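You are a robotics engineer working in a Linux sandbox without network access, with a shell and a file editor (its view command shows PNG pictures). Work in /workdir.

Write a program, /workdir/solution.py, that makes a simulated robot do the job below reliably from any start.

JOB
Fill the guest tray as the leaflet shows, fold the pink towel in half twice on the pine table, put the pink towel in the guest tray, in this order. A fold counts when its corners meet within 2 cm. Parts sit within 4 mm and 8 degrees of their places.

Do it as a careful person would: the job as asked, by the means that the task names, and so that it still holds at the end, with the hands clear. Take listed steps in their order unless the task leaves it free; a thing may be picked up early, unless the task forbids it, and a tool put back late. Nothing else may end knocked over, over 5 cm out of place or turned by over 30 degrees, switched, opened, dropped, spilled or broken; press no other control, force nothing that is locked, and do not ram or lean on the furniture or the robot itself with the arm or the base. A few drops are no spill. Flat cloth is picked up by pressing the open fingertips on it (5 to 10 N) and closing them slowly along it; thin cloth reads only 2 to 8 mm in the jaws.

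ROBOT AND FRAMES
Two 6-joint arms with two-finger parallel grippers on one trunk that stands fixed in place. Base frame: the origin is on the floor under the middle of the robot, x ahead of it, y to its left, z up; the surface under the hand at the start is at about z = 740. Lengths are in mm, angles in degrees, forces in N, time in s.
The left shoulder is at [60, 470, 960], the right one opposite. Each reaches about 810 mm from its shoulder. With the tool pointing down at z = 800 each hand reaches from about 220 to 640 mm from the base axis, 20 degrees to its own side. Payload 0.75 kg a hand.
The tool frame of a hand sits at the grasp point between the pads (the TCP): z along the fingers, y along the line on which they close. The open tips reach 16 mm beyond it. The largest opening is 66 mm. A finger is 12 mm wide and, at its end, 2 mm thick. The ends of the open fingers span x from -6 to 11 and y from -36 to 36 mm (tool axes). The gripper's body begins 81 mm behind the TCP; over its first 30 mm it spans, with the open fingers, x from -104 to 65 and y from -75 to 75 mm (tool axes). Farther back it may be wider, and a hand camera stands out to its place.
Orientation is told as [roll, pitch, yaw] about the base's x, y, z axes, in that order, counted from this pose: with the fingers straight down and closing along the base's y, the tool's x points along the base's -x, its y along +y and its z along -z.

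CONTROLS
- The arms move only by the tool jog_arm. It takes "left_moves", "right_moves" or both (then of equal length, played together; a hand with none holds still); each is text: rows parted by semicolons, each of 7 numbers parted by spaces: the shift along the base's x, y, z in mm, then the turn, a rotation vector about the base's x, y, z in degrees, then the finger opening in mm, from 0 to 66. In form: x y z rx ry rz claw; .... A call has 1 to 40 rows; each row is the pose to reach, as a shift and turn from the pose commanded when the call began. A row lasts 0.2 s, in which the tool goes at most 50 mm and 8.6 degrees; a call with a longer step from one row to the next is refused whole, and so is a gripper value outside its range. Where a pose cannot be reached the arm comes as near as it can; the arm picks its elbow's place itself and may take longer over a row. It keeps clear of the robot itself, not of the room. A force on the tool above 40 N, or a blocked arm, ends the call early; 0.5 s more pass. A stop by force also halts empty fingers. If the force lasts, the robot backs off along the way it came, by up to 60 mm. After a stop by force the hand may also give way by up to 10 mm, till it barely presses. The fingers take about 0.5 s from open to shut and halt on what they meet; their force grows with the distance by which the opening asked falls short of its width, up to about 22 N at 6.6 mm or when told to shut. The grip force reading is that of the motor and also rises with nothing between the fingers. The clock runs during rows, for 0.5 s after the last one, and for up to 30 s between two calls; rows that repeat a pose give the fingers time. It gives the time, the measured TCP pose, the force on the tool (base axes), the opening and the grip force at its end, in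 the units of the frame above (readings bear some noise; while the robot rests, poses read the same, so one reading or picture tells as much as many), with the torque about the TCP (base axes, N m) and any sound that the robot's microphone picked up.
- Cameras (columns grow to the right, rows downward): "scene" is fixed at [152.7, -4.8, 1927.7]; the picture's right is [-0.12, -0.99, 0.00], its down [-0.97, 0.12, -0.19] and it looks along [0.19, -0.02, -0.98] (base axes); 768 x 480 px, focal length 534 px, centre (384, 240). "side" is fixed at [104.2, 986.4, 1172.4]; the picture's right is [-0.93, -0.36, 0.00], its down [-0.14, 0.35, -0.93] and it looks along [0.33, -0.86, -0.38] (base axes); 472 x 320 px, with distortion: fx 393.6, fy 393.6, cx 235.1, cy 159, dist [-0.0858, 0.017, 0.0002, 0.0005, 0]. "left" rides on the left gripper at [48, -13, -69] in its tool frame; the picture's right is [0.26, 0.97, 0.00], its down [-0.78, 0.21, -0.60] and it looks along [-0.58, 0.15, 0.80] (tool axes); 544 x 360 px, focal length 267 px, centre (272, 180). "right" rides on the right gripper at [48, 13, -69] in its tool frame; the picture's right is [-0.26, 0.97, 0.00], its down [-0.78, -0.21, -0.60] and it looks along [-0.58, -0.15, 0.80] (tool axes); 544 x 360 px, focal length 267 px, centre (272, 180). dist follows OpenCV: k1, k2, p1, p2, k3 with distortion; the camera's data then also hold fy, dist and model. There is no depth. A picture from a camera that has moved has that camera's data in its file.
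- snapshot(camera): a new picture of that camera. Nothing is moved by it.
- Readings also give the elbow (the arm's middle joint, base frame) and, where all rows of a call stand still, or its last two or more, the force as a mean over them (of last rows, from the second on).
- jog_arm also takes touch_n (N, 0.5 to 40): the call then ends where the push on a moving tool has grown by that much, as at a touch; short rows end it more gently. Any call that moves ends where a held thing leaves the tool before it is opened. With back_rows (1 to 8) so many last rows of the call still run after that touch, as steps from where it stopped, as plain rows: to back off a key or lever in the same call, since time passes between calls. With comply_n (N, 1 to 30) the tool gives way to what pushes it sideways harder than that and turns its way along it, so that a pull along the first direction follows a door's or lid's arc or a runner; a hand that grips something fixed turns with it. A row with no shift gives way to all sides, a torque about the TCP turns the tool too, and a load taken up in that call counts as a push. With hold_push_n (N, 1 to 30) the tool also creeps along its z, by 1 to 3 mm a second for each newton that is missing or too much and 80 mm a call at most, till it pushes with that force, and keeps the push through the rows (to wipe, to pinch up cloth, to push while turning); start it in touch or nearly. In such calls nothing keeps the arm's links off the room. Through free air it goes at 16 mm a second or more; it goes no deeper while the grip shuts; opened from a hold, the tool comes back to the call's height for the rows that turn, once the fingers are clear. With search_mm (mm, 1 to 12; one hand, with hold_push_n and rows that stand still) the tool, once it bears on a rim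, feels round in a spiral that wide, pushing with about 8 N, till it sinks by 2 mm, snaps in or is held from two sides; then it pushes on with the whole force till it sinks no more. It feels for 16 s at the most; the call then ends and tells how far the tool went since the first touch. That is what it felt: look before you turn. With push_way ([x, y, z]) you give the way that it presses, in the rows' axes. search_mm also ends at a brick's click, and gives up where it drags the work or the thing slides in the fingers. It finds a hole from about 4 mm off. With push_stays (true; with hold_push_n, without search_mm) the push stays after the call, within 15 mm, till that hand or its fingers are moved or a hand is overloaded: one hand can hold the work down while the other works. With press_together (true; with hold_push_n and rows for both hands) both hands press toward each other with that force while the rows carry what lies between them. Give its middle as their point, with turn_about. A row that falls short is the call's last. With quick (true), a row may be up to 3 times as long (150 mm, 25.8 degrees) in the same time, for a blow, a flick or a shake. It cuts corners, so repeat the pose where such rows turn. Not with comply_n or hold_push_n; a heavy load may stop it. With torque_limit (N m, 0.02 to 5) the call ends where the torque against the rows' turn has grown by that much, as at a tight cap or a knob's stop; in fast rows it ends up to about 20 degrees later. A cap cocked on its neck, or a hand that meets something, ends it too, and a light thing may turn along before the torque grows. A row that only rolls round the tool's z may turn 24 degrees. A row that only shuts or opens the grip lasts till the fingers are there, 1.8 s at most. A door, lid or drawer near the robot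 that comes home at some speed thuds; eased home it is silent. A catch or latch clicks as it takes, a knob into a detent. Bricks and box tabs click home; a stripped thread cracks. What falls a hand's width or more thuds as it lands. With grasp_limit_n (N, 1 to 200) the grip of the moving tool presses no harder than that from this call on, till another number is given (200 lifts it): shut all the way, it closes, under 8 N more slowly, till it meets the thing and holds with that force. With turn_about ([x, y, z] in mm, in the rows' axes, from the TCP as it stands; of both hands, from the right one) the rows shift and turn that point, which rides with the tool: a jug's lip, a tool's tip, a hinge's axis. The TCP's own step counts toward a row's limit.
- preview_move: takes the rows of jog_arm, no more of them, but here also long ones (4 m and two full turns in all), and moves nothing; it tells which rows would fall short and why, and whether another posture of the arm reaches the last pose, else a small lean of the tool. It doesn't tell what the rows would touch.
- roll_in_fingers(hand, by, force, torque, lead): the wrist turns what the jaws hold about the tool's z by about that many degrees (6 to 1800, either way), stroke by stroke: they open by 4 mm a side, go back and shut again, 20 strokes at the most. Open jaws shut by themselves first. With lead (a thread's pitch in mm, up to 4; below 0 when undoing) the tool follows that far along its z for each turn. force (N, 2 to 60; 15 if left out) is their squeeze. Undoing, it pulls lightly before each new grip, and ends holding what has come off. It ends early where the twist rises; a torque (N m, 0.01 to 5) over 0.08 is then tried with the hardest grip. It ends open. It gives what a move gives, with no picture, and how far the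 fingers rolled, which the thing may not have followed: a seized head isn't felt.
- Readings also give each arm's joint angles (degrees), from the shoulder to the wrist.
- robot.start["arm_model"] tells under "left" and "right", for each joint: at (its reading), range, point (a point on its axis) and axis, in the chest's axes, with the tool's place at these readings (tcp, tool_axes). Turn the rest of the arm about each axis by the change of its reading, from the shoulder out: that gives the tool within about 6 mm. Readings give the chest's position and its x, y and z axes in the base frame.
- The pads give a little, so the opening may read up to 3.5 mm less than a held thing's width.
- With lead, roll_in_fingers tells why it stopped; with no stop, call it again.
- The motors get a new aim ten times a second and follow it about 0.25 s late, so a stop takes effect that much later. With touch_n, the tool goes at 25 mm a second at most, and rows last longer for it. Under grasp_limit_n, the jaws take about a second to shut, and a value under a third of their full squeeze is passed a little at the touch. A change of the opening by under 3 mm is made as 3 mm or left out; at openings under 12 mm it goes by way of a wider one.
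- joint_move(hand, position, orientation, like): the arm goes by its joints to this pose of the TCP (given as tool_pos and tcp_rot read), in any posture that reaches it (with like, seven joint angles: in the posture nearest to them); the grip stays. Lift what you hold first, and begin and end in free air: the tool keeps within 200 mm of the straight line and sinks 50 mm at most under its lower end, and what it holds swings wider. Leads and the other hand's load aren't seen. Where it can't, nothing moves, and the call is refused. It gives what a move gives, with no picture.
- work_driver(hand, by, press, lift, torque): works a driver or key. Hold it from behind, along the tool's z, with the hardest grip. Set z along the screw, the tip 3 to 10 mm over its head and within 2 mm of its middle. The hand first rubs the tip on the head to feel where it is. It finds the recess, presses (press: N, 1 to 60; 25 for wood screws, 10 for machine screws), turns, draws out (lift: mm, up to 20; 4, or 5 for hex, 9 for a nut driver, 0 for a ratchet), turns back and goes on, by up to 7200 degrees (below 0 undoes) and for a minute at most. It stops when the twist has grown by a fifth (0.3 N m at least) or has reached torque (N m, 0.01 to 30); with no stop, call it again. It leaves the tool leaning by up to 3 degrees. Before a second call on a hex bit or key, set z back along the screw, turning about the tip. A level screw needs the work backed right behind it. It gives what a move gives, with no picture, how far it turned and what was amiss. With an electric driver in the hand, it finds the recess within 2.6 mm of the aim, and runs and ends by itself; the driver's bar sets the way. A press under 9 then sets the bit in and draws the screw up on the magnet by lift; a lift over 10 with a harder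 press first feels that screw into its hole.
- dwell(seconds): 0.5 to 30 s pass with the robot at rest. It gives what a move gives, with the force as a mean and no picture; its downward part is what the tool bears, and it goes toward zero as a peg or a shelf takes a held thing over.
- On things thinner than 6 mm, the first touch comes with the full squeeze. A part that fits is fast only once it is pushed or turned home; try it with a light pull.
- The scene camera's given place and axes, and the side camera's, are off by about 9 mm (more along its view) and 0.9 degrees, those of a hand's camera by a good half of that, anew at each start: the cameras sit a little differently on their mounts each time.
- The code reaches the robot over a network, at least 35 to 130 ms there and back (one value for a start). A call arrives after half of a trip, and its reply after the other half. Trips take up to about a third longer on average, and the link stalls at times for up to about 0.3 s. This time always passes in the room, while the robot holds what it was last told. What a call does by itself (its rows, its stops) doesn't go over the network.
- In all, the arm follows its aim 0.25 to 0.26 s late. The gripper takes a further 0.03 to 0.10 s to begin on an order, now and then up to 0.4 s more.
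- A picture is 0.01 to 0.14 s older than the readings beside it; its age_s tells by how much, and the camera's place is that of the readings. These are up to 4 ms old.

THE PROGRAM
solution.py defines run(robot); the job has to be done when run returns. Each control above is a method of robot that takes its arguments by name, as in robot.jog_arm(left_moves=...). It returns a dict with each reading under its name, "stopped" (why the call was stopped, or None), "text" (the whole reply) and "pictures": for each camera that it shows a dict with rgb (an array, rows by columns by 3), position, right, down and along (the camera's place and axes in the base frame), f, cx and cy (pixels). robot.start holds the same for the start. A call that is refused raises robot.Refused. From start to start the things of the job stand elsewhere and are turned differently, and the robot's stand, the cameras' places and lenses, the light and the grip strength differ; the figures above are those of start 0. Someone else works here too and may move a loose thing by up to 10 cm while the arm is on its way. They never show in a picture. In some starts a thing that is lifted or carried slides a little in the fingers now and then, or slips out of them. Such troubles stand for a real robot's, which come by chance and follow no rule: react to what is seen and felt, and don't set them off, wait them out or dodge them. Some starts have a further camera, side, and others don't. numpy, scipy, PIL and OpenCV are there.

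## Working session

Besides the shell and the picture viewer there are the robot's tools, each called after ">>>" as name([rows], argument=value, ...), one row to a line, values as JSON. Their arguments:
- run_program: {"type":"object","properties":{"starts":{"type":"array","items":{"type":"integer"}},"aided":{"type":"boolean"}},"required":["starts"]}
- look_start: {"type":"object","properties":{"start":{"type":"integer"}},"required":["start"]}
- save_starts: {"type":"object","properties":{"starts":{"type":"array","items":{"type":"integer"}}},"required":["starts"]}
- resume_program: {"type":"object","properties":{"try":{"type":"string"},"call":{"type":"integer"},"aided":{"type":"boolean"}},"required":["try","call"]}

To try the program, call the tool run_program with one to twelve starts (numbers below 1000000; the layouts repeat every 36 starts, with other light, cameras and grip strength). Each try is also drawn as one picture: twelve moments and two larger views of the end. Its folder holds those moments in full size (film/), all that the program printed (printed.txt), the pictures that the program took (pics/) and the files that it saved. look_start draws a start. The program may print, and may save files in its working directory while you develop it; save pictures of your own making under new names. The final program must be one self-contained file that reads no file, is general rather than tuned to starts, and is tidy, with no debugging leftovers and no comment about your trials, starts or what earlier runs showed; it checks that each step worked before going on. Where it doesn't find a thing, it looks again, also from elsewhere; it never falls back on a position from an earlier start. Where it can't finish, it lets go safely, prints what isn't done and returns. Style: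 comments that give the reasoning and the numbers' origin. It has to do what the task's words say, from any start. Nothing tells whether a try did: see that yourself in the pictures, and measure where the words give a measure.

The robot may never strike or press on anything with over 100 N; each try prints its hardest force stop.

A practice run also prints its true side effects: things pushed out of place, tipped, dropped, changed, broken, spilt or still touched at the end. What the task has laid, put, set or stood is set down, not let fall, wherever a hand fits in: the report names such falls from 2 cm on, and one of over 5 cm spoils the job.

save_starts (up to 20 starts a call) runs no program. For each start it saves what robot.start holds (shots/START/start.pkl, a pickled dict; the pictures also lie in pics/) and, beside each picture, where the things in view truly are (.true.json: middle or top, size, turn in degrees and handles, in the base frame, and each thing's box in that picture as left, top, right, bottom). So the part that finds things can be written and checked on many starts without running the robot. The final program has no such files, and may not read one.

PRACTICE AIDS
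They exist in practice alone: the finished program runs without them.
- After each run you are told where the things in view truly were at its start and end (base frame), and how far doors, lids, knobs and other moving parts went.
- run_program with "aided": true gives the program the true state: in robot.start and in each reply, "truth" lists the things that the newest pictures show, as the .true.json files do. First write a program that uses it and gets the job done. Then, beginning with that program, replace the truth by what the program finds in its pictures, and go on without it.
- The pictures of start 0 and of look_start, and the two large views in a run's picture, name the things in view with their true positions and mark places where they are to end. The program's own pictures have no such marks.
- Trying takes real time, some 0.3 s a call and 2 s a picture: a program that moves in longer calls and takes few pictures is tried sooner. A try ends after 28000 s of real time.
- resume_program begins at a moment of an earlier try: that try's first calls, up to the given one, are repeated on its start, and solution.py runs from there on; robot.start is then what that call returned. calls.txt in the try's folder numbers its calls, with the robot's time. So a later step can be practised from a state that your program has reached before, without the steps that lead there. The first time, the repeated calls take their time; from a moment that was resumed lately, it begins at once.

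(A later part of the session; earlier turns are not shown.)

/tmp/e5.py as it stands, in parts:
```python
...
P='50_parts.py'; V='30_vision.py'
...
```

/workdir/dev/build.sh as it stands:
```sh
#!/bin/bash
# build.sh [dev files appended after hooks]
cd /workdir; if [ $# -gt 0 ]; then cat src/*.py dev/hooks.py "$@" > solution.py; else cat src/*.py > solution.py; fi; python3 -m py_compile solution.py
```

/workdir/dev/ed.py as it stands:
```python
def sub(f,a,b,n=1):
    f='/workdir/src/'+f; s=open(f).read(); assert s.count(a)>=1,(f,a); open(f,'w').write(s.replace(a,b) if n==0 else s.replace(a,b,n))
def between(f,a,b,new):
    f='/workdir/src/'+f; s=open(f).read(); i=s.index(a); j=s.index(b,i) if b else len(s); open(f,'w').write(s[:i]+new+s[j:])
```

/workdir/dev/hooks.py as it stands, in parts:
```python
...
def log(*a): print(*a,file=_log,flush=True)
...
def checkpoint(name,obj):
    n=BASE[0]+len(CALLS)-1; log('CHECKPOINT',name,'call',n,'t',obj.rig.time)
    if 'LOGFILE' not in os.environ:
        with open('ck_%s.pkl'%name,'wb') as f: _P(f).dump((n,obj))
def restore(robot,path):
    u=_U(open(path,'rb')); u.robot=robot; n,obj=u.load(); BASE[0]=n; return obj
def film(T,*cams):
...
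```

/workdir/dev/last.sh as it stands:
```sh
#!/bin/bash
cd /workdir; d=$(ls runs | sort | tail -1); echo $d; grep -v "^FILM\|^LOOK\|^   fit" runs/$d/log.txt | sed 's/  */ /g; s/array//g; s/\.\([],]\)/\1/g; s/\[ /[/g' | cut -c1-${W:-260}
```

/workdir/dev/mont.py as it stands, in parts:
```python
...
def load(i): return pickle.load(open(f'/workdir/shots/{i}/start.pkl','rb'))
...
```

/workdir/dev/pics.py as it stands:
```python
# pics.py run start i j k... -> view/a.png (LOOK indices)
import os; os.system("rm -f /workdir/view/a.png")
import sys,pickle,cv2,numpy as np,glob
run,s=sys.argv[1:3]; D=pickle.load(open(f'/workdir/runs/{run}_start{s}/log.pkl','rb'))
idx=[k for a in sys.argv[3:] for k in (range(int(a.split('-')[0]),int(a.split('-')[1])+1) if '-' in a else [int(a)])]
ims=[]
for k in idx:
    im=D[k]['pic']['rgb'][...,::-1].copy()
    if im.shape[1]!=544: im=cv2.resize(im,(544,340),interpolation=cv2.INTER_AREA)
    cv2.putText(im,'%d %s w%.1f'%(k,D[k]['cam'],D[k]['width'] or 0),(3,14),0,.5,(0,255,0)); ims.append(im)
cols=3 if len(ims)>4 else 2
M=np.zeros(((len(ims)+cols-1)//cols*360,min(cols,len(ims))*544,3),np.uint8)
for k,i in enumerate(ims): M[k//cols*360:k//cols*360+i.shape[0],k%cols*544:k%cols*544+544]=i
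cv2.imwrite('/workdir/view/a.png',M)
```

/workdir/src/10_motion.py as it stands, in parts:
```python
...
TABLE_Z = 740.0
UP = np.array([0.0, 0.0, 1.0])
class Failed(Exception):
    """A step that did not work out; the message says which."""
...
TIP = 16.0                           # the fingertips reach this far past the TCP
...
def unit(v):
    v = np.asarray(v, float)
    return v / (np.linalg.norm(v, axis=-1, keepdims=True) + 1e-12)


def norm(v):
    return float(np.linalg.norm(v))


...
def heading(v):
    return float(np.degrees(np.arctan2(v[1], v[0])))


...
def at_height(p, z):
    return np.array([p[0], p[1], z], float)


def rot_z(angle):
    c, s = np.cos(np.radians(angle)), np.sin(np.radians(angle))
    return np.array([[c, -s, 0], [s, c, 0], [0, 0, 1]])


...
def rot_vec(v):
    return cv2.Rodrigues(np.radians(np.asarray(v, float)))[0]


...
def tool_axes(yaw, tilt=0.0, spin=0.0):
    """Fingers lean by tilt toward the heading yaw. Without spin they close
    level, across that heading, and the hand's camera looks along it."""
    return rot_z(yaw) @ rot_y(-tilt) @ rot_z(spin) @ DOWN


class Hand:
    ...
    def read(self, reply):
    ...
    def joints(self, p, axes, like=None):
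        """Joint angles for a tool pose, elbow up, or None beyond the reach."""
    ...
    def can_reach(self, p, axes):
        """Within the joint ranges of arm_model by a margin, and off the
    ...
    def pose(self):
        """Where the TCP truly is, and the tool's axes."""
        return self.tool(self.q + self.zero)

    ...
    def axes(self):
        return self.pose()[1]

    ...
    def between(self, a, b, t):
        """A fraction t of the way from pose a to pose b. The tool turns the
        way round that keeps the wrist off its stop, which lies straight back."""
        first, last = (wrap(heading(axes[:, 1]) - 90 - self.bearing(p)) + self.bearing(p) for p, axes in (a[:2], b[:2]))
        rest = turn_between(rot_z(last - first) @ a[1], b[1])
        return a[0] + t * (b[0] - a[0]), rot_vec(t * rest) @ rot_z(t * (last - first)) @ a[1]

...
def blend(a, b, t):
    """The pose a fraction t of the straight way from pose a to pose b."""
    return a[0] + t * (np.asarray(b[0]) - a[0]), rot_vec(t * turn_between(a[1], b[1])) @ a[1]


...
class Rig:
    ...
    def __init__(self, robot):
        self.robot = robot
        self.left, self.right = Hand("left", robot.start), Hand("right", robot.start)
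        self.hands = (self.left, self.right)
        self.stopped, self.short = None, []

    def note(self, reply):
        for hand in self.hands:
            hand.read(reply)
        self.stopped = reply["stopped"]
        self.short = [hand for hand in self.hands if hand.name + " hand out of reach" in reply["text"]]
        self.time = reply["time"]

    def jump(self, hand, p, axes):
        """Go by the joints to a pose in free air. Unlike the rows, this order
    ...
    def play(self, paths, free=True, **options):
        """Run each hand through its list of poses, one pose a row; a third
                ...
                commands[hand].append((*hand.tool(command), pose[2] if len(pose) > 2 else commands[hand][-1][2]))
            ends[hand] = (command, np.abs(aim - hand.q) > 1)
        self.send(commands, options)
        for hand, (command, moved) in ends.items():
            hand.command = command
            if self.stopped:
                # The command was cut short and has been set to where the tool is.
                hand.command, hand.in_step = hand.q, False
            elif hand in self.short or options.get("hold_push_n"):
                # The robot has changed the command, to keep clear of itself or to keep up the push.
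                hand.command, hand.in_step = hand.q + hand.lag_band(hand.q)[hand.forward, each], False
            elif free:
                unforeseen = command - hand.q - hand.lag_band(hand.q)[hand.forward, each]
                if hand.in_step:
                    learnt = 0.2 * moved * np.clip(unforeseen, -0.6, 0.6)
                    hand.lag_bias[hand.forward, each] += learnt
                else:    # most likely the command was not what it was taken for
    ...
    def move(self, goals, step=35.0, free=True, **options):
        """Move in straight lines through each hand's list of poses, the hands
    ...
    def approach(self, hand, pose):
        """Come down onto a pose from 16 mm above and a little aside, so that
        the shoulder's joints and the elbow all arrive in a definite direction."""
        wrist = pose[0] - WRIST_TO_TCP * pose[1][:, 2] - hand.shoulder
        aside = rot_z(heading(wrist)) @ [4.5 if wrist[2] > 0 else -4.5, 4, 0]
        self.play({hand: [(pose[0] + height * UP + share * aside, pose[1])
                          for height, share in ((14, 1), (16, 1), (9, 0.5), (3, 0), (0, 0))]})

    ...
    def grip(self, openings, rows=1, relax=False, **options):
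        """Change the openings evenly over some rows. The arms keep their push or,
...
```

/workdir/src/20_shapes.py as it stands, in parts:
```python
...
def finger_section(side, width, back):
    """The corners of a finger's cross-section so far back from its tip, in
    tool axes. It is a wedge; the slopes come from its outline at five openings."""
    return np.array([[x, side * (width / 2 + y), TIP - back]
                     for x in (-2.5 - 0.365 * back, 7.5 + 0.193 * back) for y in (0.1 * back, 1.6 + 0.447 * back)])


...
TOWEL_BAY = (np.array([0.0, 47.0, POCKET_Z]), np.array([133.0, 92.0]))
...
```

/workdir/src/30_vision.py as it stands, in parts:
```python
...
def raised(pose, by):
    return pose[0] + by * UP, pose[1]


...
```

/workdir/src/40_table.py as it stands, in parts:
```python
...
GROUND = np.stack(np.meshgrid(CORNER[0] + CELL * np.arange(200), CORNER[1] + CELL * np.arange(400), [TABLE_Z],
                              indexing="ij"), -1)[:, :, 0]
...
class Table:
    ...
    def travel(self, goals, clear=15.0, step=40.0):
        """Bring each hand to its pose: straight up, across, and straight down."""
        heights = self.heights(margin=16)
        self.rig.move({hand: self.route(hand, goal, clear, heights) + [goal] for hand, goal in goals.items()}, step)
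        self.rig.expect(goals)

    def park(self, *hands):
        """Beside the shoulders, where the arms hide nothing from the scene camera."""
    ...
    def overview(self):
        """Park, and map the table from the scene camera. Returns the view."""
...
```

```bash
cd /workdir; python3 - <<'E'
import pickle,numpy as np,glob
C=pickle.load(open('runs/026_start3/calls.pkl','rb'))
for i,(n,k,r) in enumerate(C):
    if n in('snapshot','start'): continue
    x=[l for l in r['text'].split('\n')[1:] if not l.startswith(('left_','right_','chest'))]
    if x: print(i,x)
print(C[21][2]['right_joint angles']); print(C[21][1]['right_moves'].replace(';','\n'))
E
```

```text
2 ["left joints allow a turn about the tool's z of: [150.0, -200.0]", "right joints allow a turn about the tool's z of: [200.0, -150.0]"]
3 ["right joints allow a turn about the tool's z of: [200.0, -150.0]"]
4 ["left joints allow a turn about the tool's z of: [150.0, -200.0]"]
5 ["left joints allow a turn about the tool's z of: [150.0, -200.0]", "right joints allow a turn about the tool's z of: [200.0, -150.0]"]
8 ["left joints allow a turn about the tool's z of: [140.0, -200.0]", "right joints allow a turn about the tool's z of: [180.0, -170.0]"]
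11 ["left joints allow a turn about the tool's z of: [140.0, -210.0]", "right joints allow a turn about the tool's z of: [180.0, -170.0]"]
12 ["left joints allow a turn about the tool's z of: [140.0, -210.0]", "right joints allow a turn about the tool's z of: [180.0, -160.0]"]
13 ["left joints allow a turn about the tool's z of: [150.0, -190.0]", "right joints allow a turn about the tool's z of: [200.0, -150.0]"]
15 ["left joints allow a turn about the tool's z of: [130.0, -210.0]", "right joints allow a turn about the tool's z of: [180.0, -160.0]"]
16 ["right joints allow a turn about the tool's z of: [180.0, -160.0]"]
17 ["left joints allow a turn about the tool's z of: [130.0, -210.0]"]
18 ["left joints allow a turn about the tool's z of: [130.0, -210.0]", "right joints allow a turn about the tool's z of: [180.0, -160.0]"]
21 ['left hand out of reach, approached as far as the arm can: row 17 (row 17: joint 6 at its end (1 is at the shoulder); short by 9.0 mm and 2.0 degrees)', "left joints allow a turn about the tool's z of: [0.0, -350.0]", "right joints allow a turn about the tool's z of: [240.0, -110.0]"]
22 ["left joints allow a turn about the tool's z of: [0.0, -350.0]", "right joints allow a turn about the tool's z of: [240.0, -110.0]"]
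23 ["left joints allow a turn about the tool's z of: [10.0, -330.0]", "right joints allow a turn about the tool's z of: [240.0, -110.0]"]
24 ["left joints allow a turn about the tool's z of: [150.0, -190.0]", "right joints allow a turn about the tool's z of: [190.0, -150.0]"]
27 ["left joints allow a turn about the tool's z of: [160.0, -190.0]"]
28 ["left joints allow a turn about the tool's z of: [150.0, -190.0]"]
29 ["left joints allow a turn about the tool's z of: [160.0, -190.0]"]
32 ["left joints allow a turn about the tool's z of: [180.0, -170.0]"]
35 ["left joints allow a turn about the tool's z of: [150.0, -190.0]"]
36 ["left joints allow a turn about the tool's z of: [150.0, -190.0]"]
37 ["left joints allow a turn about the tool's z of: [160.0, -190.0]"]
38 ["left joints allow a turn about the tool's z of: [140.0, -210.0]"]
39 ["left joints allow a turn about the tool's z of: [130.0, -220.0]"]
40 ["left joints allow a turn about the tool's z of: [130.0, -220.0]"]
43 ["left joints allow a turn about the tool's z of: [160.0, -190.0]"]
46 ["left joints allow a turn about the tool's z of: [130.0, -220.0]"]
47 ["left joints allow a turn about the tool's z of: [130.0, -220.0]"]
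48 ["left joints allow a turn about the tool's z of: [140.0, -210.0]"]
49 ["left joints allow a turn about the tool's z of: [160.0, -190.0]"]
50 ["left joints allow a turn about the tool's z of: [150.0, -190.0]"]
51 ["left joints allow a turn about the tool's z of: [160.0, -190.0]"]
54 ["left joints allow a turn about the tool's z of: [180.0, -170.0]"]
57 ["left joints allow a turn about the tool's z of: [50.0, -290.0]"]
58 ["left joints allow a turn about the tool's z of: [50.0, -290.0]"]
61 ["left joints allow a turn about the tool's z of: [50.0, -290.0]"]
62 ["left joints allow a turn about the tool's z of: [50.0, -290.0]"]
65 ["left joints allow a turn about the tool's z of: [150.0, -190.0]"]
67 ["right joints allow a turn about the tool's z of: [160.0, -190.0]"]
68 ["right joints allow a turn about the tool's z of: [170.0, -180.0]"]
69 ["right joints allow a turn about the tool's z of: [170.0, -180.0]"]
73 ["right joints allow a turn about the tool's z of: [120.0, -220.0]"]
76 ["right joints allow a turn about the tool's z of: [70.0, -270.0]"]
79 ['right hand out of reach, approached as far as the arm can: row 14 (row 14: joint 6 at its end (1 is at the shoulder); short by 8.0 mm and 0.0 degrees)', "right joints allow a turn about the tool's z of: [0.0, -350.0]"]
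82 ["right joints allow a turn about the tool's z of: [0.0, -350.0]"]
83 ["right joints allow a turn about the tool's z of: [50.0, -290.0]"]
86 ["right joints allow a turn about the tool's z of: [200.0, -150.0]"]
[61.1, 34.4, 0.0, 97.1, -5.3, 29.5, -65.4]
-11.502 4.170 25.648 1.134 -2.135 3.733 0.000
 -24.970 3.220 44.321 1.131 -4.111 8.366 0.000
 -40.910 2.397 60.815 0.930 -6.504 13.969 0.000
 -58.949 1.750 74.334 0.432 -9.248 20.404 0.000
 -78.630 1.306 84.367 -0.454 -12.247 27.490 0.000
 -89.018 1.192 87.329 -1.122 -13.814 31.247 0.000
 -99.407 1.078 90.290 -1.792 -15.379 35.005 0.000
 -109.707 0.684 90.926 -2.872 -17.045 38.971 0.000
 -120.007 0.289 91.562 -3.959 -18.710 42.937 0.000
 -130.583 0.398 90.101 -5.081 -20.204 46.764 0.000
 -141.158 0.507 88.640 -6.211 -21.696 50.589 0.000
 -151.358 0.697 85.027 -7.512 -23.063 54.262 0.000
 -161.557 0.887 81.414 -8.822 -24.427 57.932 0.000
 -180.604 1.402 70.274 -11.664 -26.815 64.743 0.000
 -200.663 -2.445 33.653 -15.455 -26.436 71.482 0.000
 -215.639 -2.444 16.980 -18.234 -28.004 76.777 0.000
 -227.947 -2.456 -1.516 -20.676 -29.068 80.736 0.000
 -237.381 -2.467 -20.860 -22.752 -29.913 84.035 0.000
```

```bash
cd /workdir
python3 - <<'E'
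exec(open('dev/ed.py').read())
sub('10_motion.py','''        self.short = [hand for hand in self.hands if hand.name + " hand out of reach" in reply["text"]]''','''        self.short = "hand out of reach" in reply["text"]    # which ends the call for both hands''')
sub('10_motion.py','''self.stopped, self.short = None, []''','''self.stopped, self.short = None, False''')
sub('10_motion.py','''elif hand in self.short or options''','''elif self.short or options''')
E
cat > dev/tw2.py <<'E'
FT=np.array([2.5,0,TIP])
def corners(): return np.array(TRUTH['pink towel']['own_corners'])
def level(v): return unit(np.asarray(v)*[1,1,0])
def bis(c,k): return level(unit(c[k-1]-c[k])+unit(c[(k+1)%4]-c[k]))
def d3(a,b): return np.int32((a-b).round(0)).tolist()
def tips(h): return h.place+h.axes@FT
def over(spot,axes,height,opening=0,side=0):
    low=(np.vstack([finger_section(s,opening,0) for s in (-1,1)])@axes[2]).min()
    return at_height(spot-axes@(FT+[0,side*opening/2,0]),TABLE_Z+height-low),axes
def cloth_axes(inward,way,tilt,lean):
    return rot_vec(lean*np.cross(inward,UP))@tool_axes(heading(inward)+90*way,tilt)
def strain(hand,pose):
    if not(hand.can_reach(*pose) and hand.can_reach(*raised(pose,40))) or (pose[0]-60*pose[1][:,2])[0]<256: return np.inf
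    q=hand.joints(*pose)-hand.zero
    return .03*abs(q[5])+.5*max(0,abs(q[5])-145)+.5*max(0,50-q[2])+.5*max(0,25-q[4])
def choose(hand,*stations):
    """stations: (spot,inward,flip,leans)"""
    best=(np.inf,None)
    for way,tilt in itertools.product((1,-1),range(-40,41,4)):
        cost,found=abs(tilt),[]
        for spot,inward,flip,leans in stations:
            c,a=min(((abs(l-leans[0])+strain(hand,over(spot,a,0)),a) for l in leans for a in [cloth_axes(inward,way*flip,tilt,l)]),key=lambda p:p[0])
            cost+=c; found.append(a)
        if cost<best[0]: best=(cost,found,way,tilt)
    if best[1] is None: raise Failed('no reach '+hand.name)
    log('  choose',hand.name,'cost %.0f'%best[0],best[2:],[(round(np.degrees(np.arcsin(a[:,2]@s[1]))),np.int32(hand.joints(*over(s[0],a,0)))) for a,s in zip(best[1],stations)])
    return best[1]
def pinch(T,goals,s,W,still,F=5,slide=0,cams=(),n=6):
    """goals hand:(edge,inward,axes)"""
    rig=T.rig; P={}
    for h,(e,u,a) in goals.items():
        cl=abs(a[:,1]@u); side=-np.sign(a[:,1]@u)
        P[h]=(e+u*(s-W*cl-slide),u,a,cl,side)
    T.travel({h:(*over(o,a,40,W,side),W) for h,(o,u,a,cl,side) in P.items()},20)
    for h,(o,u,a,cl,side) in P.items(): rig.approach(h,over(o,a,4,W,side))
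    if cams: film(T,*cams)
    rig.play({h:[over(o,a,1,W,side)]*5+[over(o+u*d,a,1,W,side) for d in np.arange(4,slide+1,4)]+[(*over(o+u*(slide+still*(W-w)*cl),a,1,w,side),w) for w in [*np.linspace(W,0,n+1)[1:],0]] for h,(o,u,a,cl,side) in P.items()},False,hold_push_n=F,push_way=[0,0,-1])
    log(' closed',[(h.width,round((tips(h)-goals[h][0])@u),round(tips(h)[2]-740)) for h,(o,u,a,cl,side) in P.items()])
    if cams: film(T,*cams)
    for h in P: rig.jump(h,h.place+30*UP,h.axes)
def arc(T,ends,rise,z,n=14):
    paths={}
    for h,(t,a1) in ends.items():
        f0=tips(h); paths[h]=[]; a0=h.pose()
        for th in np.arange(1,n+1)/n:
            e=(1-np.cos(np.pi*th))/4+th/2; a=h.between(a0,over(t,a1,0),e)[1]
            paths[h].append(over(f0+(t-f0)*e,a,rise*np.sin(np.pi*th)+z*th+20*(1-th)))
    T.rig.play(paths,False); log(' end',T.rig.short,[(h.width,h.place-p[-1][0]) for h,p in paths.items()])
def release(T,out,opening=26,share=.5):
    rig=T.rig
    rig.play({h:[(h.place+u*w*share+UP*max(0,over(u,h.axes,0,w)[0][2]-over(u,h.axes,0)[0][2]),h.axes,w) for w in np.linspace(0,opening,4)[1:]] for h,u in out.items()},False)
    rig.move({h:[(h.place+u*20+UP*5,h.axes),(h.place+u*22+UP*60,h.axes)] for h,u in out.items()},15)
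def show(T,n):
    c=corners(); log(n,np.int32(c).tolist(),'sides',[round(norm(c[k]-c[k-1])) for k in range(4)],TRUTH['pink towel']['lies_open'],[h.width for h in T.rig.hands]); return c
def stack(c): return [d3(c[k],c[0]) for k in (1,2,3)],'max',round(max(norm((a-b)[:2]) for a in c for b in c))
E
cat > dev/exp12.py <<'E'
@guarded
def run(robot):
    T=restore(robot,'/workdir/runs/020_start3/ck_flat.pkl'); T.side=True; rig=T.rig; L,R=rig.hands; rig.short=False
    c=film(T,'scene'); T.towel=T.towel&False; FAR={R:1,L:2}; NEAR={R:0,L:3}
    x0,y0=288,-40; Y={R:y0+22,L:y0+428-22}; U={h:level([-1,-h.side,0]) for h in Y}
    A={h:choose(h,(c[k]+25*bis(c,k),bis(c,k),1,(6,)),(np.array([x0+248,Y[h],0]),U[h],1,(6,0,12))) for h,k in FAR.items()}
    pinch(T,{h:(c[k],bis(c,k),A[h][0]) for h,k in FAR.items()},34,50,.8,6); show(T,'pinched')
    rig.move({h:[over(np.array([x,Y[h]+h.side*dy,0]),A[h][1],z) for x,dy,z in((x0+200,-10,80),(x0+90,-10,200),(x0+20,-10,300),(x0,0,285),(x0+10,0,240),(x0+190,0,50),(x0+248,0,12),(x0+248,0,5))] for h in Y},25,free=False); show(T,'laid')
    release(T,{h:-U[h] for h in Y}); c=show(T,'released'); T.park(); film(T,'scene')
    U={h:bis(c,k) for h,k in NEAR.items()}
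    A={h:choose(h,(c[k]+25*bis(c,k),bis(c,k),1,(6,)),(c[NEAR[h]]+30*U[h],U[h],-1,(20,15,10,5))) for h,k in FAR.items()}
    pinch(T,{h:(c[k],bis(c,k),A[h][0]) for h,k in FAR.items()},34,50,.8,6); c=show(T,'pinched')
    arc(T,{h:(c[k]+30*U[h],A[h][1]) for h,k in NEAR.items()},85,12); film(T,'left','right'); show(T,'over')
    release(T,{h:-U[h] for h in Y}); c=show(T,'released'); log('fold1',[d3(c[FAR[h]],c[NEAR[h]]) for h in Y]); film(T,'left','right')
    T.park(); film(T,'scene'); checkpoint('fold1',T)
    along=level(c[0]-c[3]); across=np.cross(along,UP); across*=np.sign(across[0])
    e=c[3]+along*min(0,(c[2]-c[3])@along)+across*55; t=c[0]+across*55-along*20
    a0,a1=choose(L,(e,along,1,(14,)),(t,-along,-1,(20,10,5,0,-5,-10)))
    pinch(T,{L:(e,along,a0)},26,44,1,5,cams=('left',)); c=show(T,'pinched'); f=tips(L); t=(c[0]+c[1])/2+across*55-along*20
    rig.move({L:[over(f+(t-f)*e,blend((f,a0),(f,a1),e)[1],z) for e,z in ((.12,100),(.4,175),(.6,170),(.85,80),(1,35))]},20,free=False); film(T,'side','left'); show(T,'over')
    rig.move({L:[over(t,a1,20)]},8,free=False); log(L.place-over(t,a1,20)[0]); film(T,'side','left'); c=show(T,'down'); log(stack(c))
    release(T,{L:along}); c=show(T,'released'); film(T,'left','side'); log('fold2',stack(c))
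    T.park(); film(T,'scene'); checkpoint('fold2',T)
    u=-along; bay=T.tray.place+T.tray.pose()[1]@TOWEL_BAY[0]; X=T.tray.pose()[1][:,0]
    e=c[0]+along*max((c-c[0])@along)+across*55; t=bay+[-80,-12,0]
    a0,a1=choose(R,(e+20*u,u,1,(32,)),(t,X,1,(32,26,20,14)))
    pinch(T,{R:(e,u,a0)},44,50,.6,4,12,cams=('right','side')); c=show(T,'pinched'); log(stack(c)); f=tips(R)
    rig.move({R:[over(f+u*30,a0,120),over(f+u*120,a0,250)]},20,free=False); film(T,'side','right'); c=show(T,'hang'); log(stack(c))
    rig.move({R:[over(t+X*190,a1,260)]},25,free=False); film(T,'side','scene')
    rig.move({R:[over(t+X*d,a1,z) for d,z in((190,200),(60,70),(0,30),(0,14))]},20,free=False); film(T,'side','right'); c=show(T,'laid'); log(bay,stack(c),rig.short)
    rig.grip({R:R.width+16},2); rig.move({R:[(R.place-28*R.axes[:,2],R.axes),(R.place-28*R.axes[:,2]+60*UP,R.axes)]},10); film(T,'side','right'); c=show(T,'released'); log(stack(c))
    T.park(); film(T,'scene')
E
dev/build.sh dev/tw2.py dev/exp12.py
```

```text
(no output)
```

>>> resume_program(try="020_start3", call=381, aided=true)

```text
start 3: the program ran to its end; ended at 626 s after 68 calls; force stops 0; side effects: none; picture: runs/027_start3/film.png
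truly, at the start (base frame, mm): soap dish middle [626.0, 257.0, 750.0], turned 169.0 degrees; guest soap middle [342.0, 129.0, 752.0], turned 140.0 degrees; tumbler middle [400.0, 285.0, 784.0], turned -171.0 degrees; guest lotion middle [578.0, 171.0, 780.0], turned 19.0 degrees; guest shampoo middle [442.0, 390.0, 780.0], turned 36.0 degrees; pink towel middle [508.0, -75.0, 761.0], its own corners [[404.0, -126.0, 743.0], [497.0, -150.0, 748.0], [650.0, -168.0, 743.0], [432.0, -102.0, 803.0]], 28% lying open; pine table top [615.0, -150.0, 740.0], turned -90.0 degrees; guest tray top [445.0, -388.0, 745.0], turned -90.0 degrees
truly, at the end (base frame, mm): soap dish middle [369.0, -532.0, 755.0], turned 90.0 degrees; guest soap middle [369.0, -534.0, 761.0], turned 91.0 degrees; tumbler middle [536.0, -530.0, 789.0], turned 93.0 degrees; guest lotion middle [458.0, -510.0, 784.0], turned 30.0 degrees; guest shampoo middle [457.0, -552.0, 784.0], turned -59.0 degrees; pink towel middle [461.0, -409.0, 762.0], its own corners [[503.0, -326.0, 749.0], [356.0, -352.0, 748.0], [336.0, -354.0, 753.0], [354.0, -346.0, 761.0]], 26% lying open; pine table top [615.0, -150.0, 740.0], turned -90.0 degrees; guest tray top [445.0, -388.0, 745.0], turned -90.0 degrees; guest tray middle [445.0, -435.0, 752.0], turned -90.0 degrees
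```

```bash
cd /workdir; dev/last.sh
```

```text
027_start3
 choose right cost 25 (-1, 24) [(5, ([32, 60, 53, 17, 45, -26], dtype=int32)), (5, ([41, 61, 51, 10, 44, -8], dtype=int32))]
 choose left cost 2 (1, 0) [(6, ([16, 45, 79, 6, 57, -24], dtype=int32)), (6, ([10, 45, 79, 5, 58, -37], dtype=int32))]
 closed [(2.8, 20, 8), (4.8, 18, 1)]
pinched [[324, -124, 743], [575, -83, 744], [526, 314, 765], [284, 303, 750]] sides [429, 254, 401, 243] 0.98 [2.8, 2.8]
laid [[275, -45, 743], [538, -15, 744], [539, 363, 763], [289, 391, 749]] sides [436, 265, 378, 252] 0.96 [2.8, 2.8]
released [[277, -45, 743], [554, -32, 743], [557, 378, 750], [288, 391, 749]] sides [436, 277, 410, 269] 0.98 [26.3, 26.0]
 choose right cost 28 (-1, 24) [(5, ([41, 62, 49, 10, 45, -9], dtype=int32)), (18, ([53, 37, 103, 55, 26, -134], dtype=int32))]
 choose left cost 14 (-1, -4) [(6, ([9, 43, 83, 8, 53, 138], dtype=int32)), (20, ([10, 15, 149, 87, 15, -32], dtype=int32))]
 closed [(3.2, 15, 8), (4.8, 16, 1)]
pinched [[289, -45, 743], [536, -22, 747], [534, 365, 768], [296, 389, 749]] sides [434, 248, 388, 240] 0.97 [2.6, 3.1]
 end False [(3.0, ([1.6, 0.9, 2. ])), (2.5, ([-0.4, 0.4, 1. ]))]
over [[286, -43, 743], [305, -22, 755], [316, 374, 770], [300, 391, 749]] sides [434, 31, 396, 31] 0.51 [2.5, 3.0]
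released [[283, -46, 743], [292, -38, 759], [297, 388, 750], [296, 391, 744]] sides [437, 20, 426, 7] 0.53 [26.2, 25.8]
fold1 [[9, 8, 16], [1, -3, 6]]
CHECKPOINT fold1 call 408 t 567.3
 choose left cost 23 (1, 0) [(14, ([5, 21, 132, 30, 28, -22], dtype=int32)), (0, ([60, 60, 49, 0, 70, 59], dtype=int32))]
 closed [(8.0, 24, 5)]
pinched [[283, -45, 743], [292, -37, 759], [298, 363, 787], [295, 372, 769]] sides [418, 20, 401, 20] 0.51 [4.9, 25.8]
over [[284, -49, 743], [292, -41, 759], [294, -32, 793], [288, -28, 780]] sides [43, 20, 35, 15] 0.27 [4.1, 25.8]
[1. -1.7 4.4]
down [[284, -49, 743], [293, -41, 760], [296, -40, 782], [291, -34, 773]] sides [34, 21, 22, 12] 0.26 [4.2, 25.8]
([[9, 8, 17], [12, 9, 39], [7, 15, 30]], 'max', 17)
released [[284, -47, 743], [288, -42, 749], [290, -56, 755], [285, -37, 763]] sides [22, 9, 15, 21] 0.28 [26.3, 25.8]
fold2 ([[4, 5, 6], [6, -9, 12], [1, 10, 20]], 'max', 20)
CHECKPOINT fold2 call 426 t 591.2
 choose right cost 36 (-1, 4) [(32, ([50, 37, 105, 63, 17, -4], dtype=int32)), (14, ([17, 19, 138, -38, 12, 145], dtype=int32))]
 closed [(8.6, 33, 15)]
pinched [[288, -47, 756], [290, -38, 765], [295, -46, 786], [287, -37, 780]] sides [26, 13, 23, 13] 0.26 [26.3, 7.6]
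([[2, 9, 9], [7, 1, 30], [-1, 10, 24]], 'max', 12)
hang [[290, 73, 983], [292, 83, 990], [298, 74, 1011], [294, 92, 1009]] sides [32, 12, 24, 19] 0.09 [26.3, 7.4]
([[2, 10, 7], [8, 1, 28], [4, 19, 26]], 'max', 19)
laid [[500, -326, 748], [354, -356, 755], [351, -356, 778], [361, -353, 776]] sides [144, 149, 23, 11] 0.24 [26.3, 6.5]
[449.2 -387.3 744.8] ([[-146, -30, 7], [-149, -30, 30], [-139, -27, 28]], 'max', 152) False
released [[503, -326, 749], [356, -352, 748], [336, -354, 753], [354, -346, 761]] sides [151, 149, 21, 21] 0.26 [26.3, 22.4]
([[-147, -26, -1], [-167, -28, 4], [-149, -20, 12]], 'max', 169)
```

```bash
cd /workdir; python3 dev/pics.py 027 3 14 15 16 17 18 19 20 21 22 23 24 25
```

```text
(no output)
```

View /workdir/view/a.png

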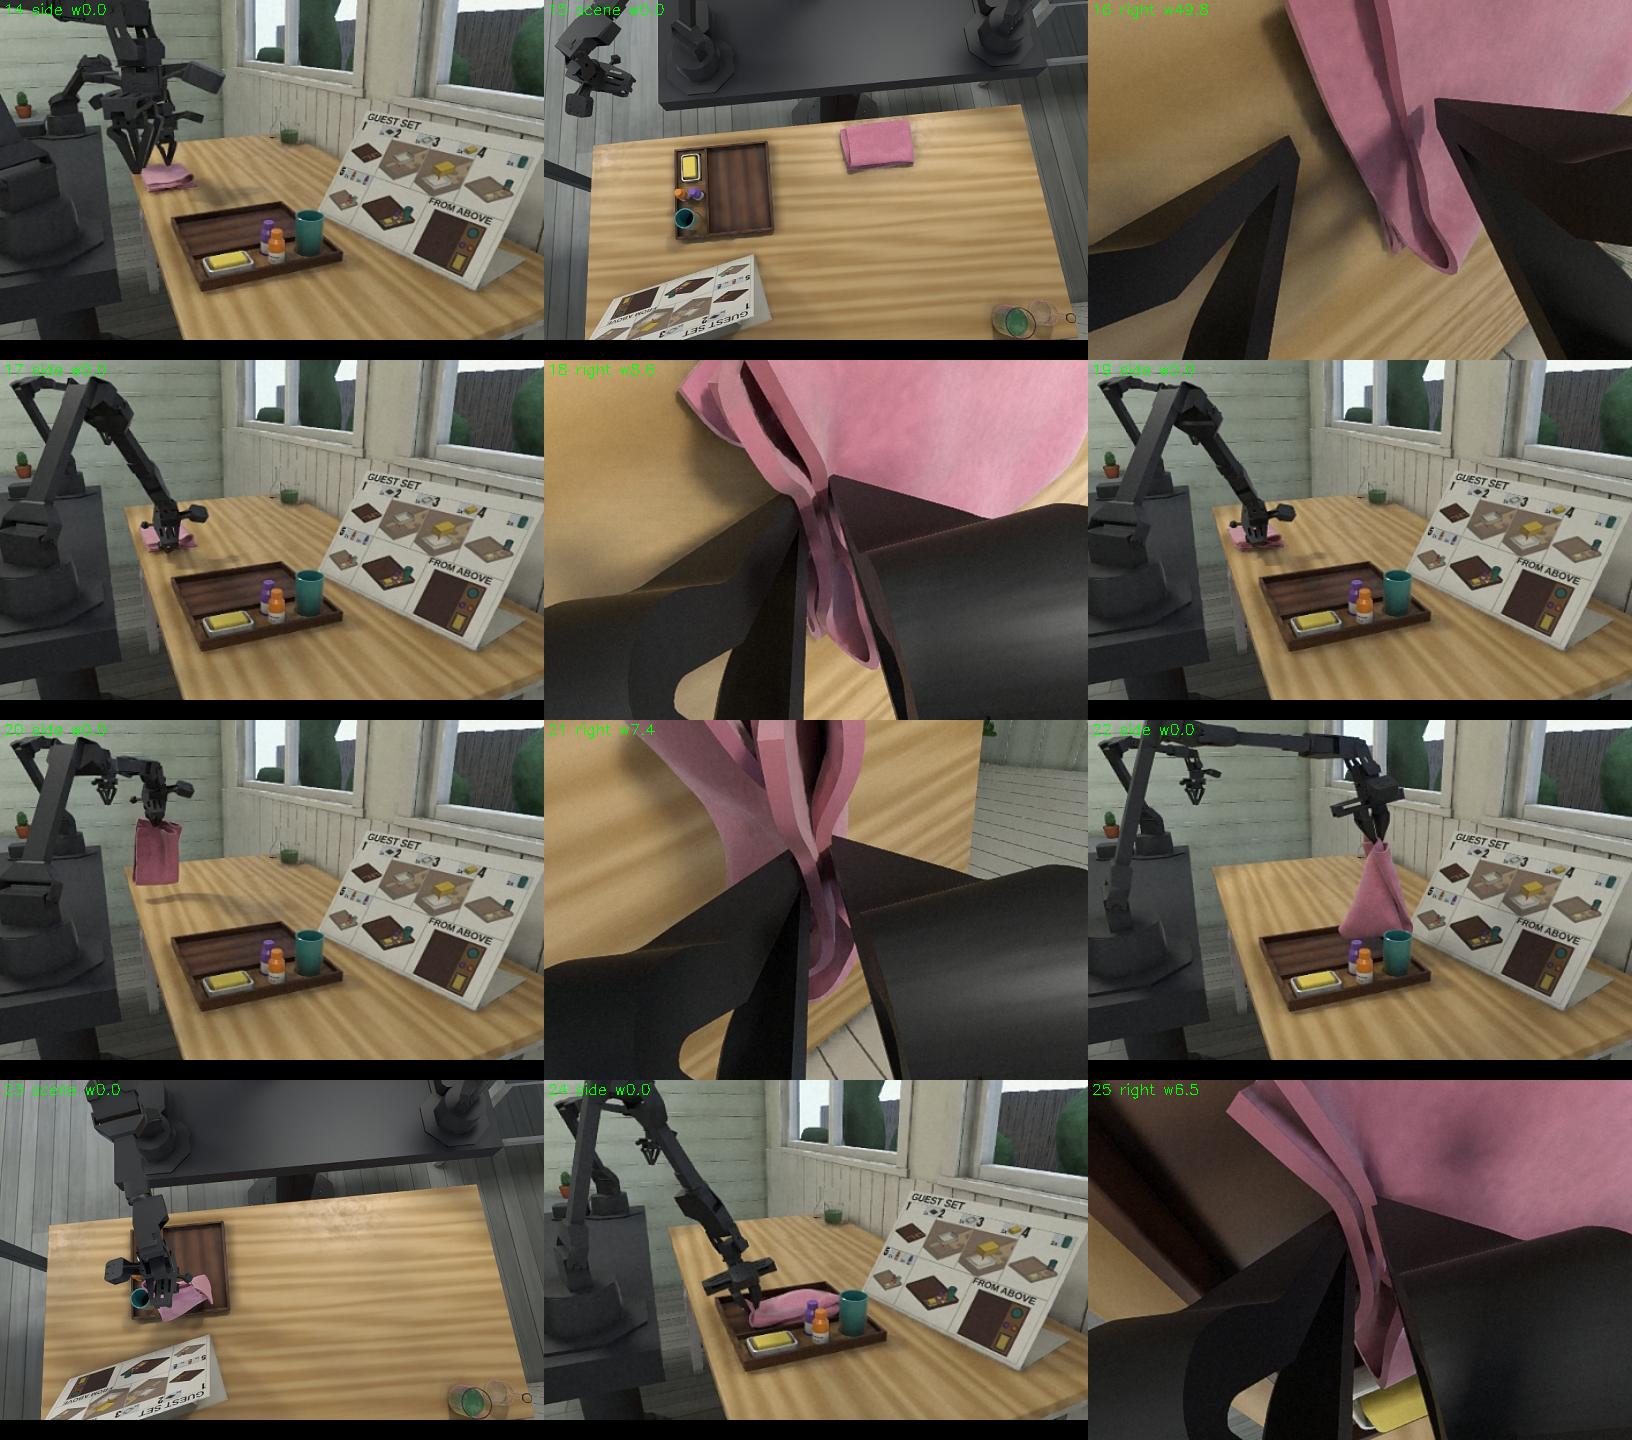

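```bash
cd /workdir; python3 - <<'E'
import pickle
s=pickle.load(open('shots/0/start.pkl','rb'))
print(s['arm_model']['right']['range'])
E
cat >> dev/tw2.py <<'E'
def scoop(T,h,e,u,way,tilt,s,W0,W1,dz,F=5,cams=()):
    rig=T.rig; ws=np.linspace(W0,W1,7); ls=np.degrees(np.arcsin(dz/ws)); A=[cloth_axes(u,way,tilt,l) for l in ls]; side=-np.sign(A[0][:,1]@u)
    P=[(*over(e+u*(s-w*np.cos(np.radians(l))),a,1,w,side),w) for w,l,a in zip(ws,ls,A)]
    log('  q',np.int32(h.joints(*P[0][:2])),np.int32(h.joints(*P[-1][:2])))
    T.travel({h:(*raised(P[0],40),W0)},20); rig.approach(h,raised(P[0],3))
    rig.play({h:[P[0]]*5+P[1:]+[P[-1]]},False,hold_push_n=F,push_way=[0,0,-1]); log(' under',h.width,h.place-P[-1][0],h.force)
    if cams: film(T,*cams)
    rig.grip({h:0},3); log(' closed',h.width,round((tips(h)-e)@u),round(tips(h)[2]-740))
    if cams: film(T,*cams)
    rig.jump(h,h.place+30*UP,h.axes)
    return A[-1]
def way_for(h,e,u,leans):
    return min(((abs(tilt)+sum(strain(h,over(e+u*20,cloth_axes(u,way,tilt,l),0)) for l in leans),way,tilt) for way in (1,-1) for tilt in range(-40,41,4)))
E
cat > dev/exp13.py <<'E'
@guarded
def run(robot):
    T=restore(robot,'/workdir/runs/027_start3/ck_fold2.pkl'); T.side=True; rig=T.rig; L,R=rig.hands
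    c=film(T,'scene'); u=np.array([0,1.,0]); X=np.array([1.,0,0])
    for s,W0,W1,dz in ((48,60,28,20),(40,52,30,18)):
        c=corners(); e=at_height([c[:,0].mean()+50,c[0,1]],740)
        cost,way,tilt=way_for(R,e,u,np.degrees(np.arcsin(dz/np.array([W0,W1])))); log('way',cost,way,tilt)
        a0=scoop(T,R,e,u,way,tilt,s,W0,W1,dz,cams=('right',)); c=show(T,'pinched'); log(stack(c)); f=tips(R); a1=cloth_axes(u,way,tilt,10); a2=cloth_axes(u,way,tilt,25)
        rig.move({R:[over(f+u*30,a2,120),over(f+u*120,a1,250)]},20,free=False); film(T,'right'); c=show(T,'hang'); log(stack(c))
        rig.move({R:[over(f+X*100,rot_z(-70)@a1,280),over(f+u*150,a1,260)]},25,free=False); film(T,'side'); c=show(T,'turned'); log(stack(c))
        rig.move({R:[over(f+u*d,a,z) for d,z,a in((150,200,a1),(50,70,a2),(0,30,a2),(0,12,a2))]},20,free=False); c=show(T,'laid'); log(stack(c))
        rig.grip({R:R.width+18},2); rig.move({R:[(R.place-25*u+22*UP,R.axes),(R.place-30*u+80*UP,R.axes)]},10); film(T,'side','right'); c=show(T,'released'); log(stack(c))
        if stack(c)[2]>40: break
    T.park(); v=T.overview(); pts=GROUND[T.towel]; T.towel=T.towel&False; film(T,'scene')
    mid=pts.mean(0); e=at_height([mid[0],pts[np.abs(pts[:,0]-mid[0])<20,1].max()-6],740); u=-u; log('crease',e)
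    cost,way,tilt=way_for(L,e,u,(20,30)); log('way',cost,way,tilt)
    a0=scoop(T,L,e,u,way,tilt,42,56,36,20,cams=('left',)); c=show(T,'pinched'); log(stack(c)); f=tips(L); a1=cloth_axes(u,way,tilt,10); a2=cloth_axes(u,way,tilt,25)
    rig.move({L:[over(f+u*20,a2,120),over(f+u*80,a1,250)]},20,free=False); film(T,'side'); c=show(T,'hang'); log(stack(c))
    rig.move({L:[over(f+X*100,rot_z(70)@a1,280),over(f+u*150,a1,260)]},25,free=False); c=show(T,'turned'); log(stack(c))
    rig.move({L:[over(f+u*d,a,z) for d,z,a in((150,215,a1),(100,170,a1),(20,70,a2),(-20,30,a2),(-25,12,a2))]},20,free=False); film(T,'side'); c=show(T,'laid'); log(stack(c))
    rig.grip({L:L.width+18},2); rig.move({L:[(L.place-25*u+22*UP,L.axes),(L.place-30*u+80*UP,L.axes)]},10); c=show(T,'released'); log(stack(c))
    T.park(); film(T,'scene')
E
dev/build.sh dev/tw2.py dev/exp13.py
```

```text
[[-175.0, 175.0], [-104.0, 70.0], [0.0, 0.0], [2.0, 178.0], [-175.0, 175.0], [-105.0, 126.0], [-175.0, 175.0]]
```

>>> resume_program(try="027_start3", call=426, aided=true)

```text
start 3: the program ran to its end; ended at 687 s after 52 calls; force stops 0; side effects: none; picture: runs/028_start3/film.png
truly, at the start (base frame, mm): soap dish middle [626.0, 257.0, 750.0], turned 169.0 degrees; guest soap middle [342.0, 129.0, 752.0], turned 140.0 degrees; tumbler middle [400.0, 285.0, 784.0], turned -171.0 degrees; guest lotion middle [578.0, 171.0, 780.0], turned 19.0 degrees; guest shampoo middle [442.0, 390.0, 780.0], turned 36.0 degrees; pink towel middle [508.0, -75.0, 761.0], its own corners [[404.0, -126.0, 743.0], [497.0, -150.0, 748.0], [650.0, -168.0, 743.0], [432.0, -102.0, 803.0]], 28% lying open; pine table top [615.0, -150.0, 740.0], turned -90.0 degrees; guest tray top [445.0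, -388.0, 745.0], turned -90.0 degrees
truly, at the end (base frame, mm): soap dish middle [369.0, -532.0, 755.0], turned 90.0 degrees; guest soap middle [369.0, -534.0, 761.0], turned 91.0 degrees; tumbler middle [536.0, -530.0, 789.0], turned 93.0 degrees; guest lotion middle [458.0, -510.0, 784.0], turned 30.0 degrees; guest shampoo middle [457.0, -552.0, 784.0], turned -59.0 degrees; pink towel middle [338.0, 118.0, 754.0], its own corners [[265.0, 29.0, 746.0], [279.0, 16.0, 747.0], [297.0, -1.0, 747.0], [282.0, 6.0, 755.0]], 28% lying open; pine table top [615.0, -150.0, 740.0], turned -90.0 degrees; guest tray top [445.0, -388.0, 745.0], turned -90.0 degrees; guest tray middle [445.0, -435.0, 752.0], turned -90.0 degrees
```

```bash
cd /workdir; dev/last.sh
```

```text
028_start3
way 6.0680807415426585 -1 -4
 q [51 41 89 24 39 32] [46 42 101 86 33 -30]
 under 27.0 [5. 3.7 1.4] [-6.6 -16. 26.5]
 closed 11.0 42 10
pinched [[291, -33, 749], [291, -29, 754], [299, -40, 755], [283, -25, 776]] sides [29, 6, 14, 30] 0.26 [26.3, 8.6]
([[0, 4, 5], [8, -7, 6], [-8, 8, 27]], 'max', 22)
hang [[289, 91, 974], [292, 93, 980], [301, 83, 985], [282, 117, 1005]] sides [41, 7, 14, 44] 0.1 [26.3, 8.2]
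([[3, 2, 6], [12, -8, 11], [-7, 26, 31]], 'max', 39)
turned [[290, 128, 979], [289, 126, 990], [300, 116, 992], [279, 148, 1014]] sides [42, 11, 15, 44] 0.1 [26.3, 8.2]
([[-1, -2, 11], [10, -12, 13], [-11, 20, 35]], 'max', 38)
laid [[293, -31, 744], [293, -28, 761], [305, -38, 763], [284, -23, 777]] sides [35, 17, 16, 29] 0.25 [26.3, 8.3]
([[0, 3, 17], [12, -7, 19], [-9, 8, 33]], 'max', 26)
released [[289, -29, 743], [287, -32, 749], [290, -49, 748], [281, -30, 762]] sides [21, 7, 17, 25] 0.27 [26.3, 26.4]
([[-2, -3, 6], [1, -20, 5], [-8, -1, 19]], 'max', 21)
way 1.5622118734231525 -1 0
 q [53 41 89 21 34 37] [50 40 98 66 24 -7]
 under 29.9 [6. 4. 8.7] [1.1 1.1 3. ]
 closed 11.6 32 20
pinched [[297, -22, 749], [298, -26, 754], [307, -35, 747], [287, -21, 791]] sides [43, 6, 15, 50] 0.25 [26.3, 11.5]
([[1, -4, 5], [10, -13, -2], [-10, 1, 42]], 'max', 24)
hang [[303, 100, 965], [302, 97, 971], [314, 86, 971], [286, 108, 1009]] sides [48, 7, 16, 52] 0.1 [26.3, 10.6]
([[-1, -3, 6], [11, -14, 6], [-17, 8, 44]], 'max', 36)
turned [[303, 140, 966], [300, 136, 977], [299, 129, 976], [286, 144, 1021]] sides [58, 12, 7, 49] 0.1 [26.3, 9.2]
([[-3, -4, 11], [-4, -11, 10], [-17, 4, 55]], 'max', 20)
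laid [[293, -15, 743], [300, -20, 753], [300, -29, 755], [302, -12, 798]] sides [56, 13, 9, 46] 0.25 [26.3, 8.6]
([[7, -5, 10], [7, -14, 12], [9, 3, 55]], 'max', 17)
released [[295, -12, 743], [298, -27, 755], [306, -42, 750], [291, -30, 779]] sides [40, 19, 18, 35] 0.26 [26.3, 26.3]
([[3, -15, 12], [11, -30, 7], [-4, -18, 36]], 'max', 32)
crease [346.6 186. 740. ]
way 0.9720216422994259 1 0
 q [37 27 117 38 27 4] [33 29 121 73 28 -31]
 under 35.5 [-0.4 1.5 -1. ] [-5.2 9.1 17.7]
 closed 11.9 25 8
pinched [[296, -13, 746], [296, -23, 757], [304, -34, 748], [289, -22, 779]] sides [35, 15, 16, 36] 0.25 [10.3, 26.3]
([[0, -10, 11], [8, -21, 2], [-7, -9, 33]], 'max', 22)
hang [[274, 82, 787], [285, 81, 783], [299, 70, 780], [282, 65, 806]] sides [27, 12, 18, 31] 0.07 [10.3, 26.3]
([[11, -1, -4], [25, -12, -7], [8, -17, 19]], 'max', 28)
turned [[269, 9, 798], [284, 5, 792], [300, -7, 789], [280, -9, 815]] sides [27, 17, 20, 33] 0.07 [9.8, 26.3]
([[15, -4, -6], [31, -16, -9], [11, -18, 17]], 'max', 35)
laid [[265, 29, 746], [279, 16, 747], [297, -1, 748], [281, 7, 754]] sides [28, 19, 25, 19] 0.26 [10.1, 26.3]
([[14, -13, 1], [32, -30, 2], [16, -22, 8]], 'max', 44)
released [[265, 29, 746], [279, 16, 747], [297, -1, 747], [282, 6, 755]] sides [30, 19, 25, 18] 0.28 [28.1, 26.3]
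([[14, -13, 1], [32, -30, 1], [17, -23, 9]], 'max', 44)
```

```bash
cd /workdir; grep FILM runs/028_start3/log.txt | cut -c1-14 | tr '\n' ' '; python3 dev/pics.py 028 3 1 2 3 6 7 8 9 12 19
```

```text
FILM 0 t591 ([ FILM 1 t601 ([ FILM 2 t602 ([ FILM 3 t607 ([ FILM 4 t612 ([ FILM 6 t622 ([ FILM 7 t628 ([ FILM 8 t630 ([ FILM 9 t635 ([ FILM 10 t640 ( FILM 12 t649 ( FILM 14 t653 ( FILM 15 t662 ( FILM 16 t665 ( FILM 17 t669 ( FILM 18 t679 ( FILM 19 t686 ( 
```

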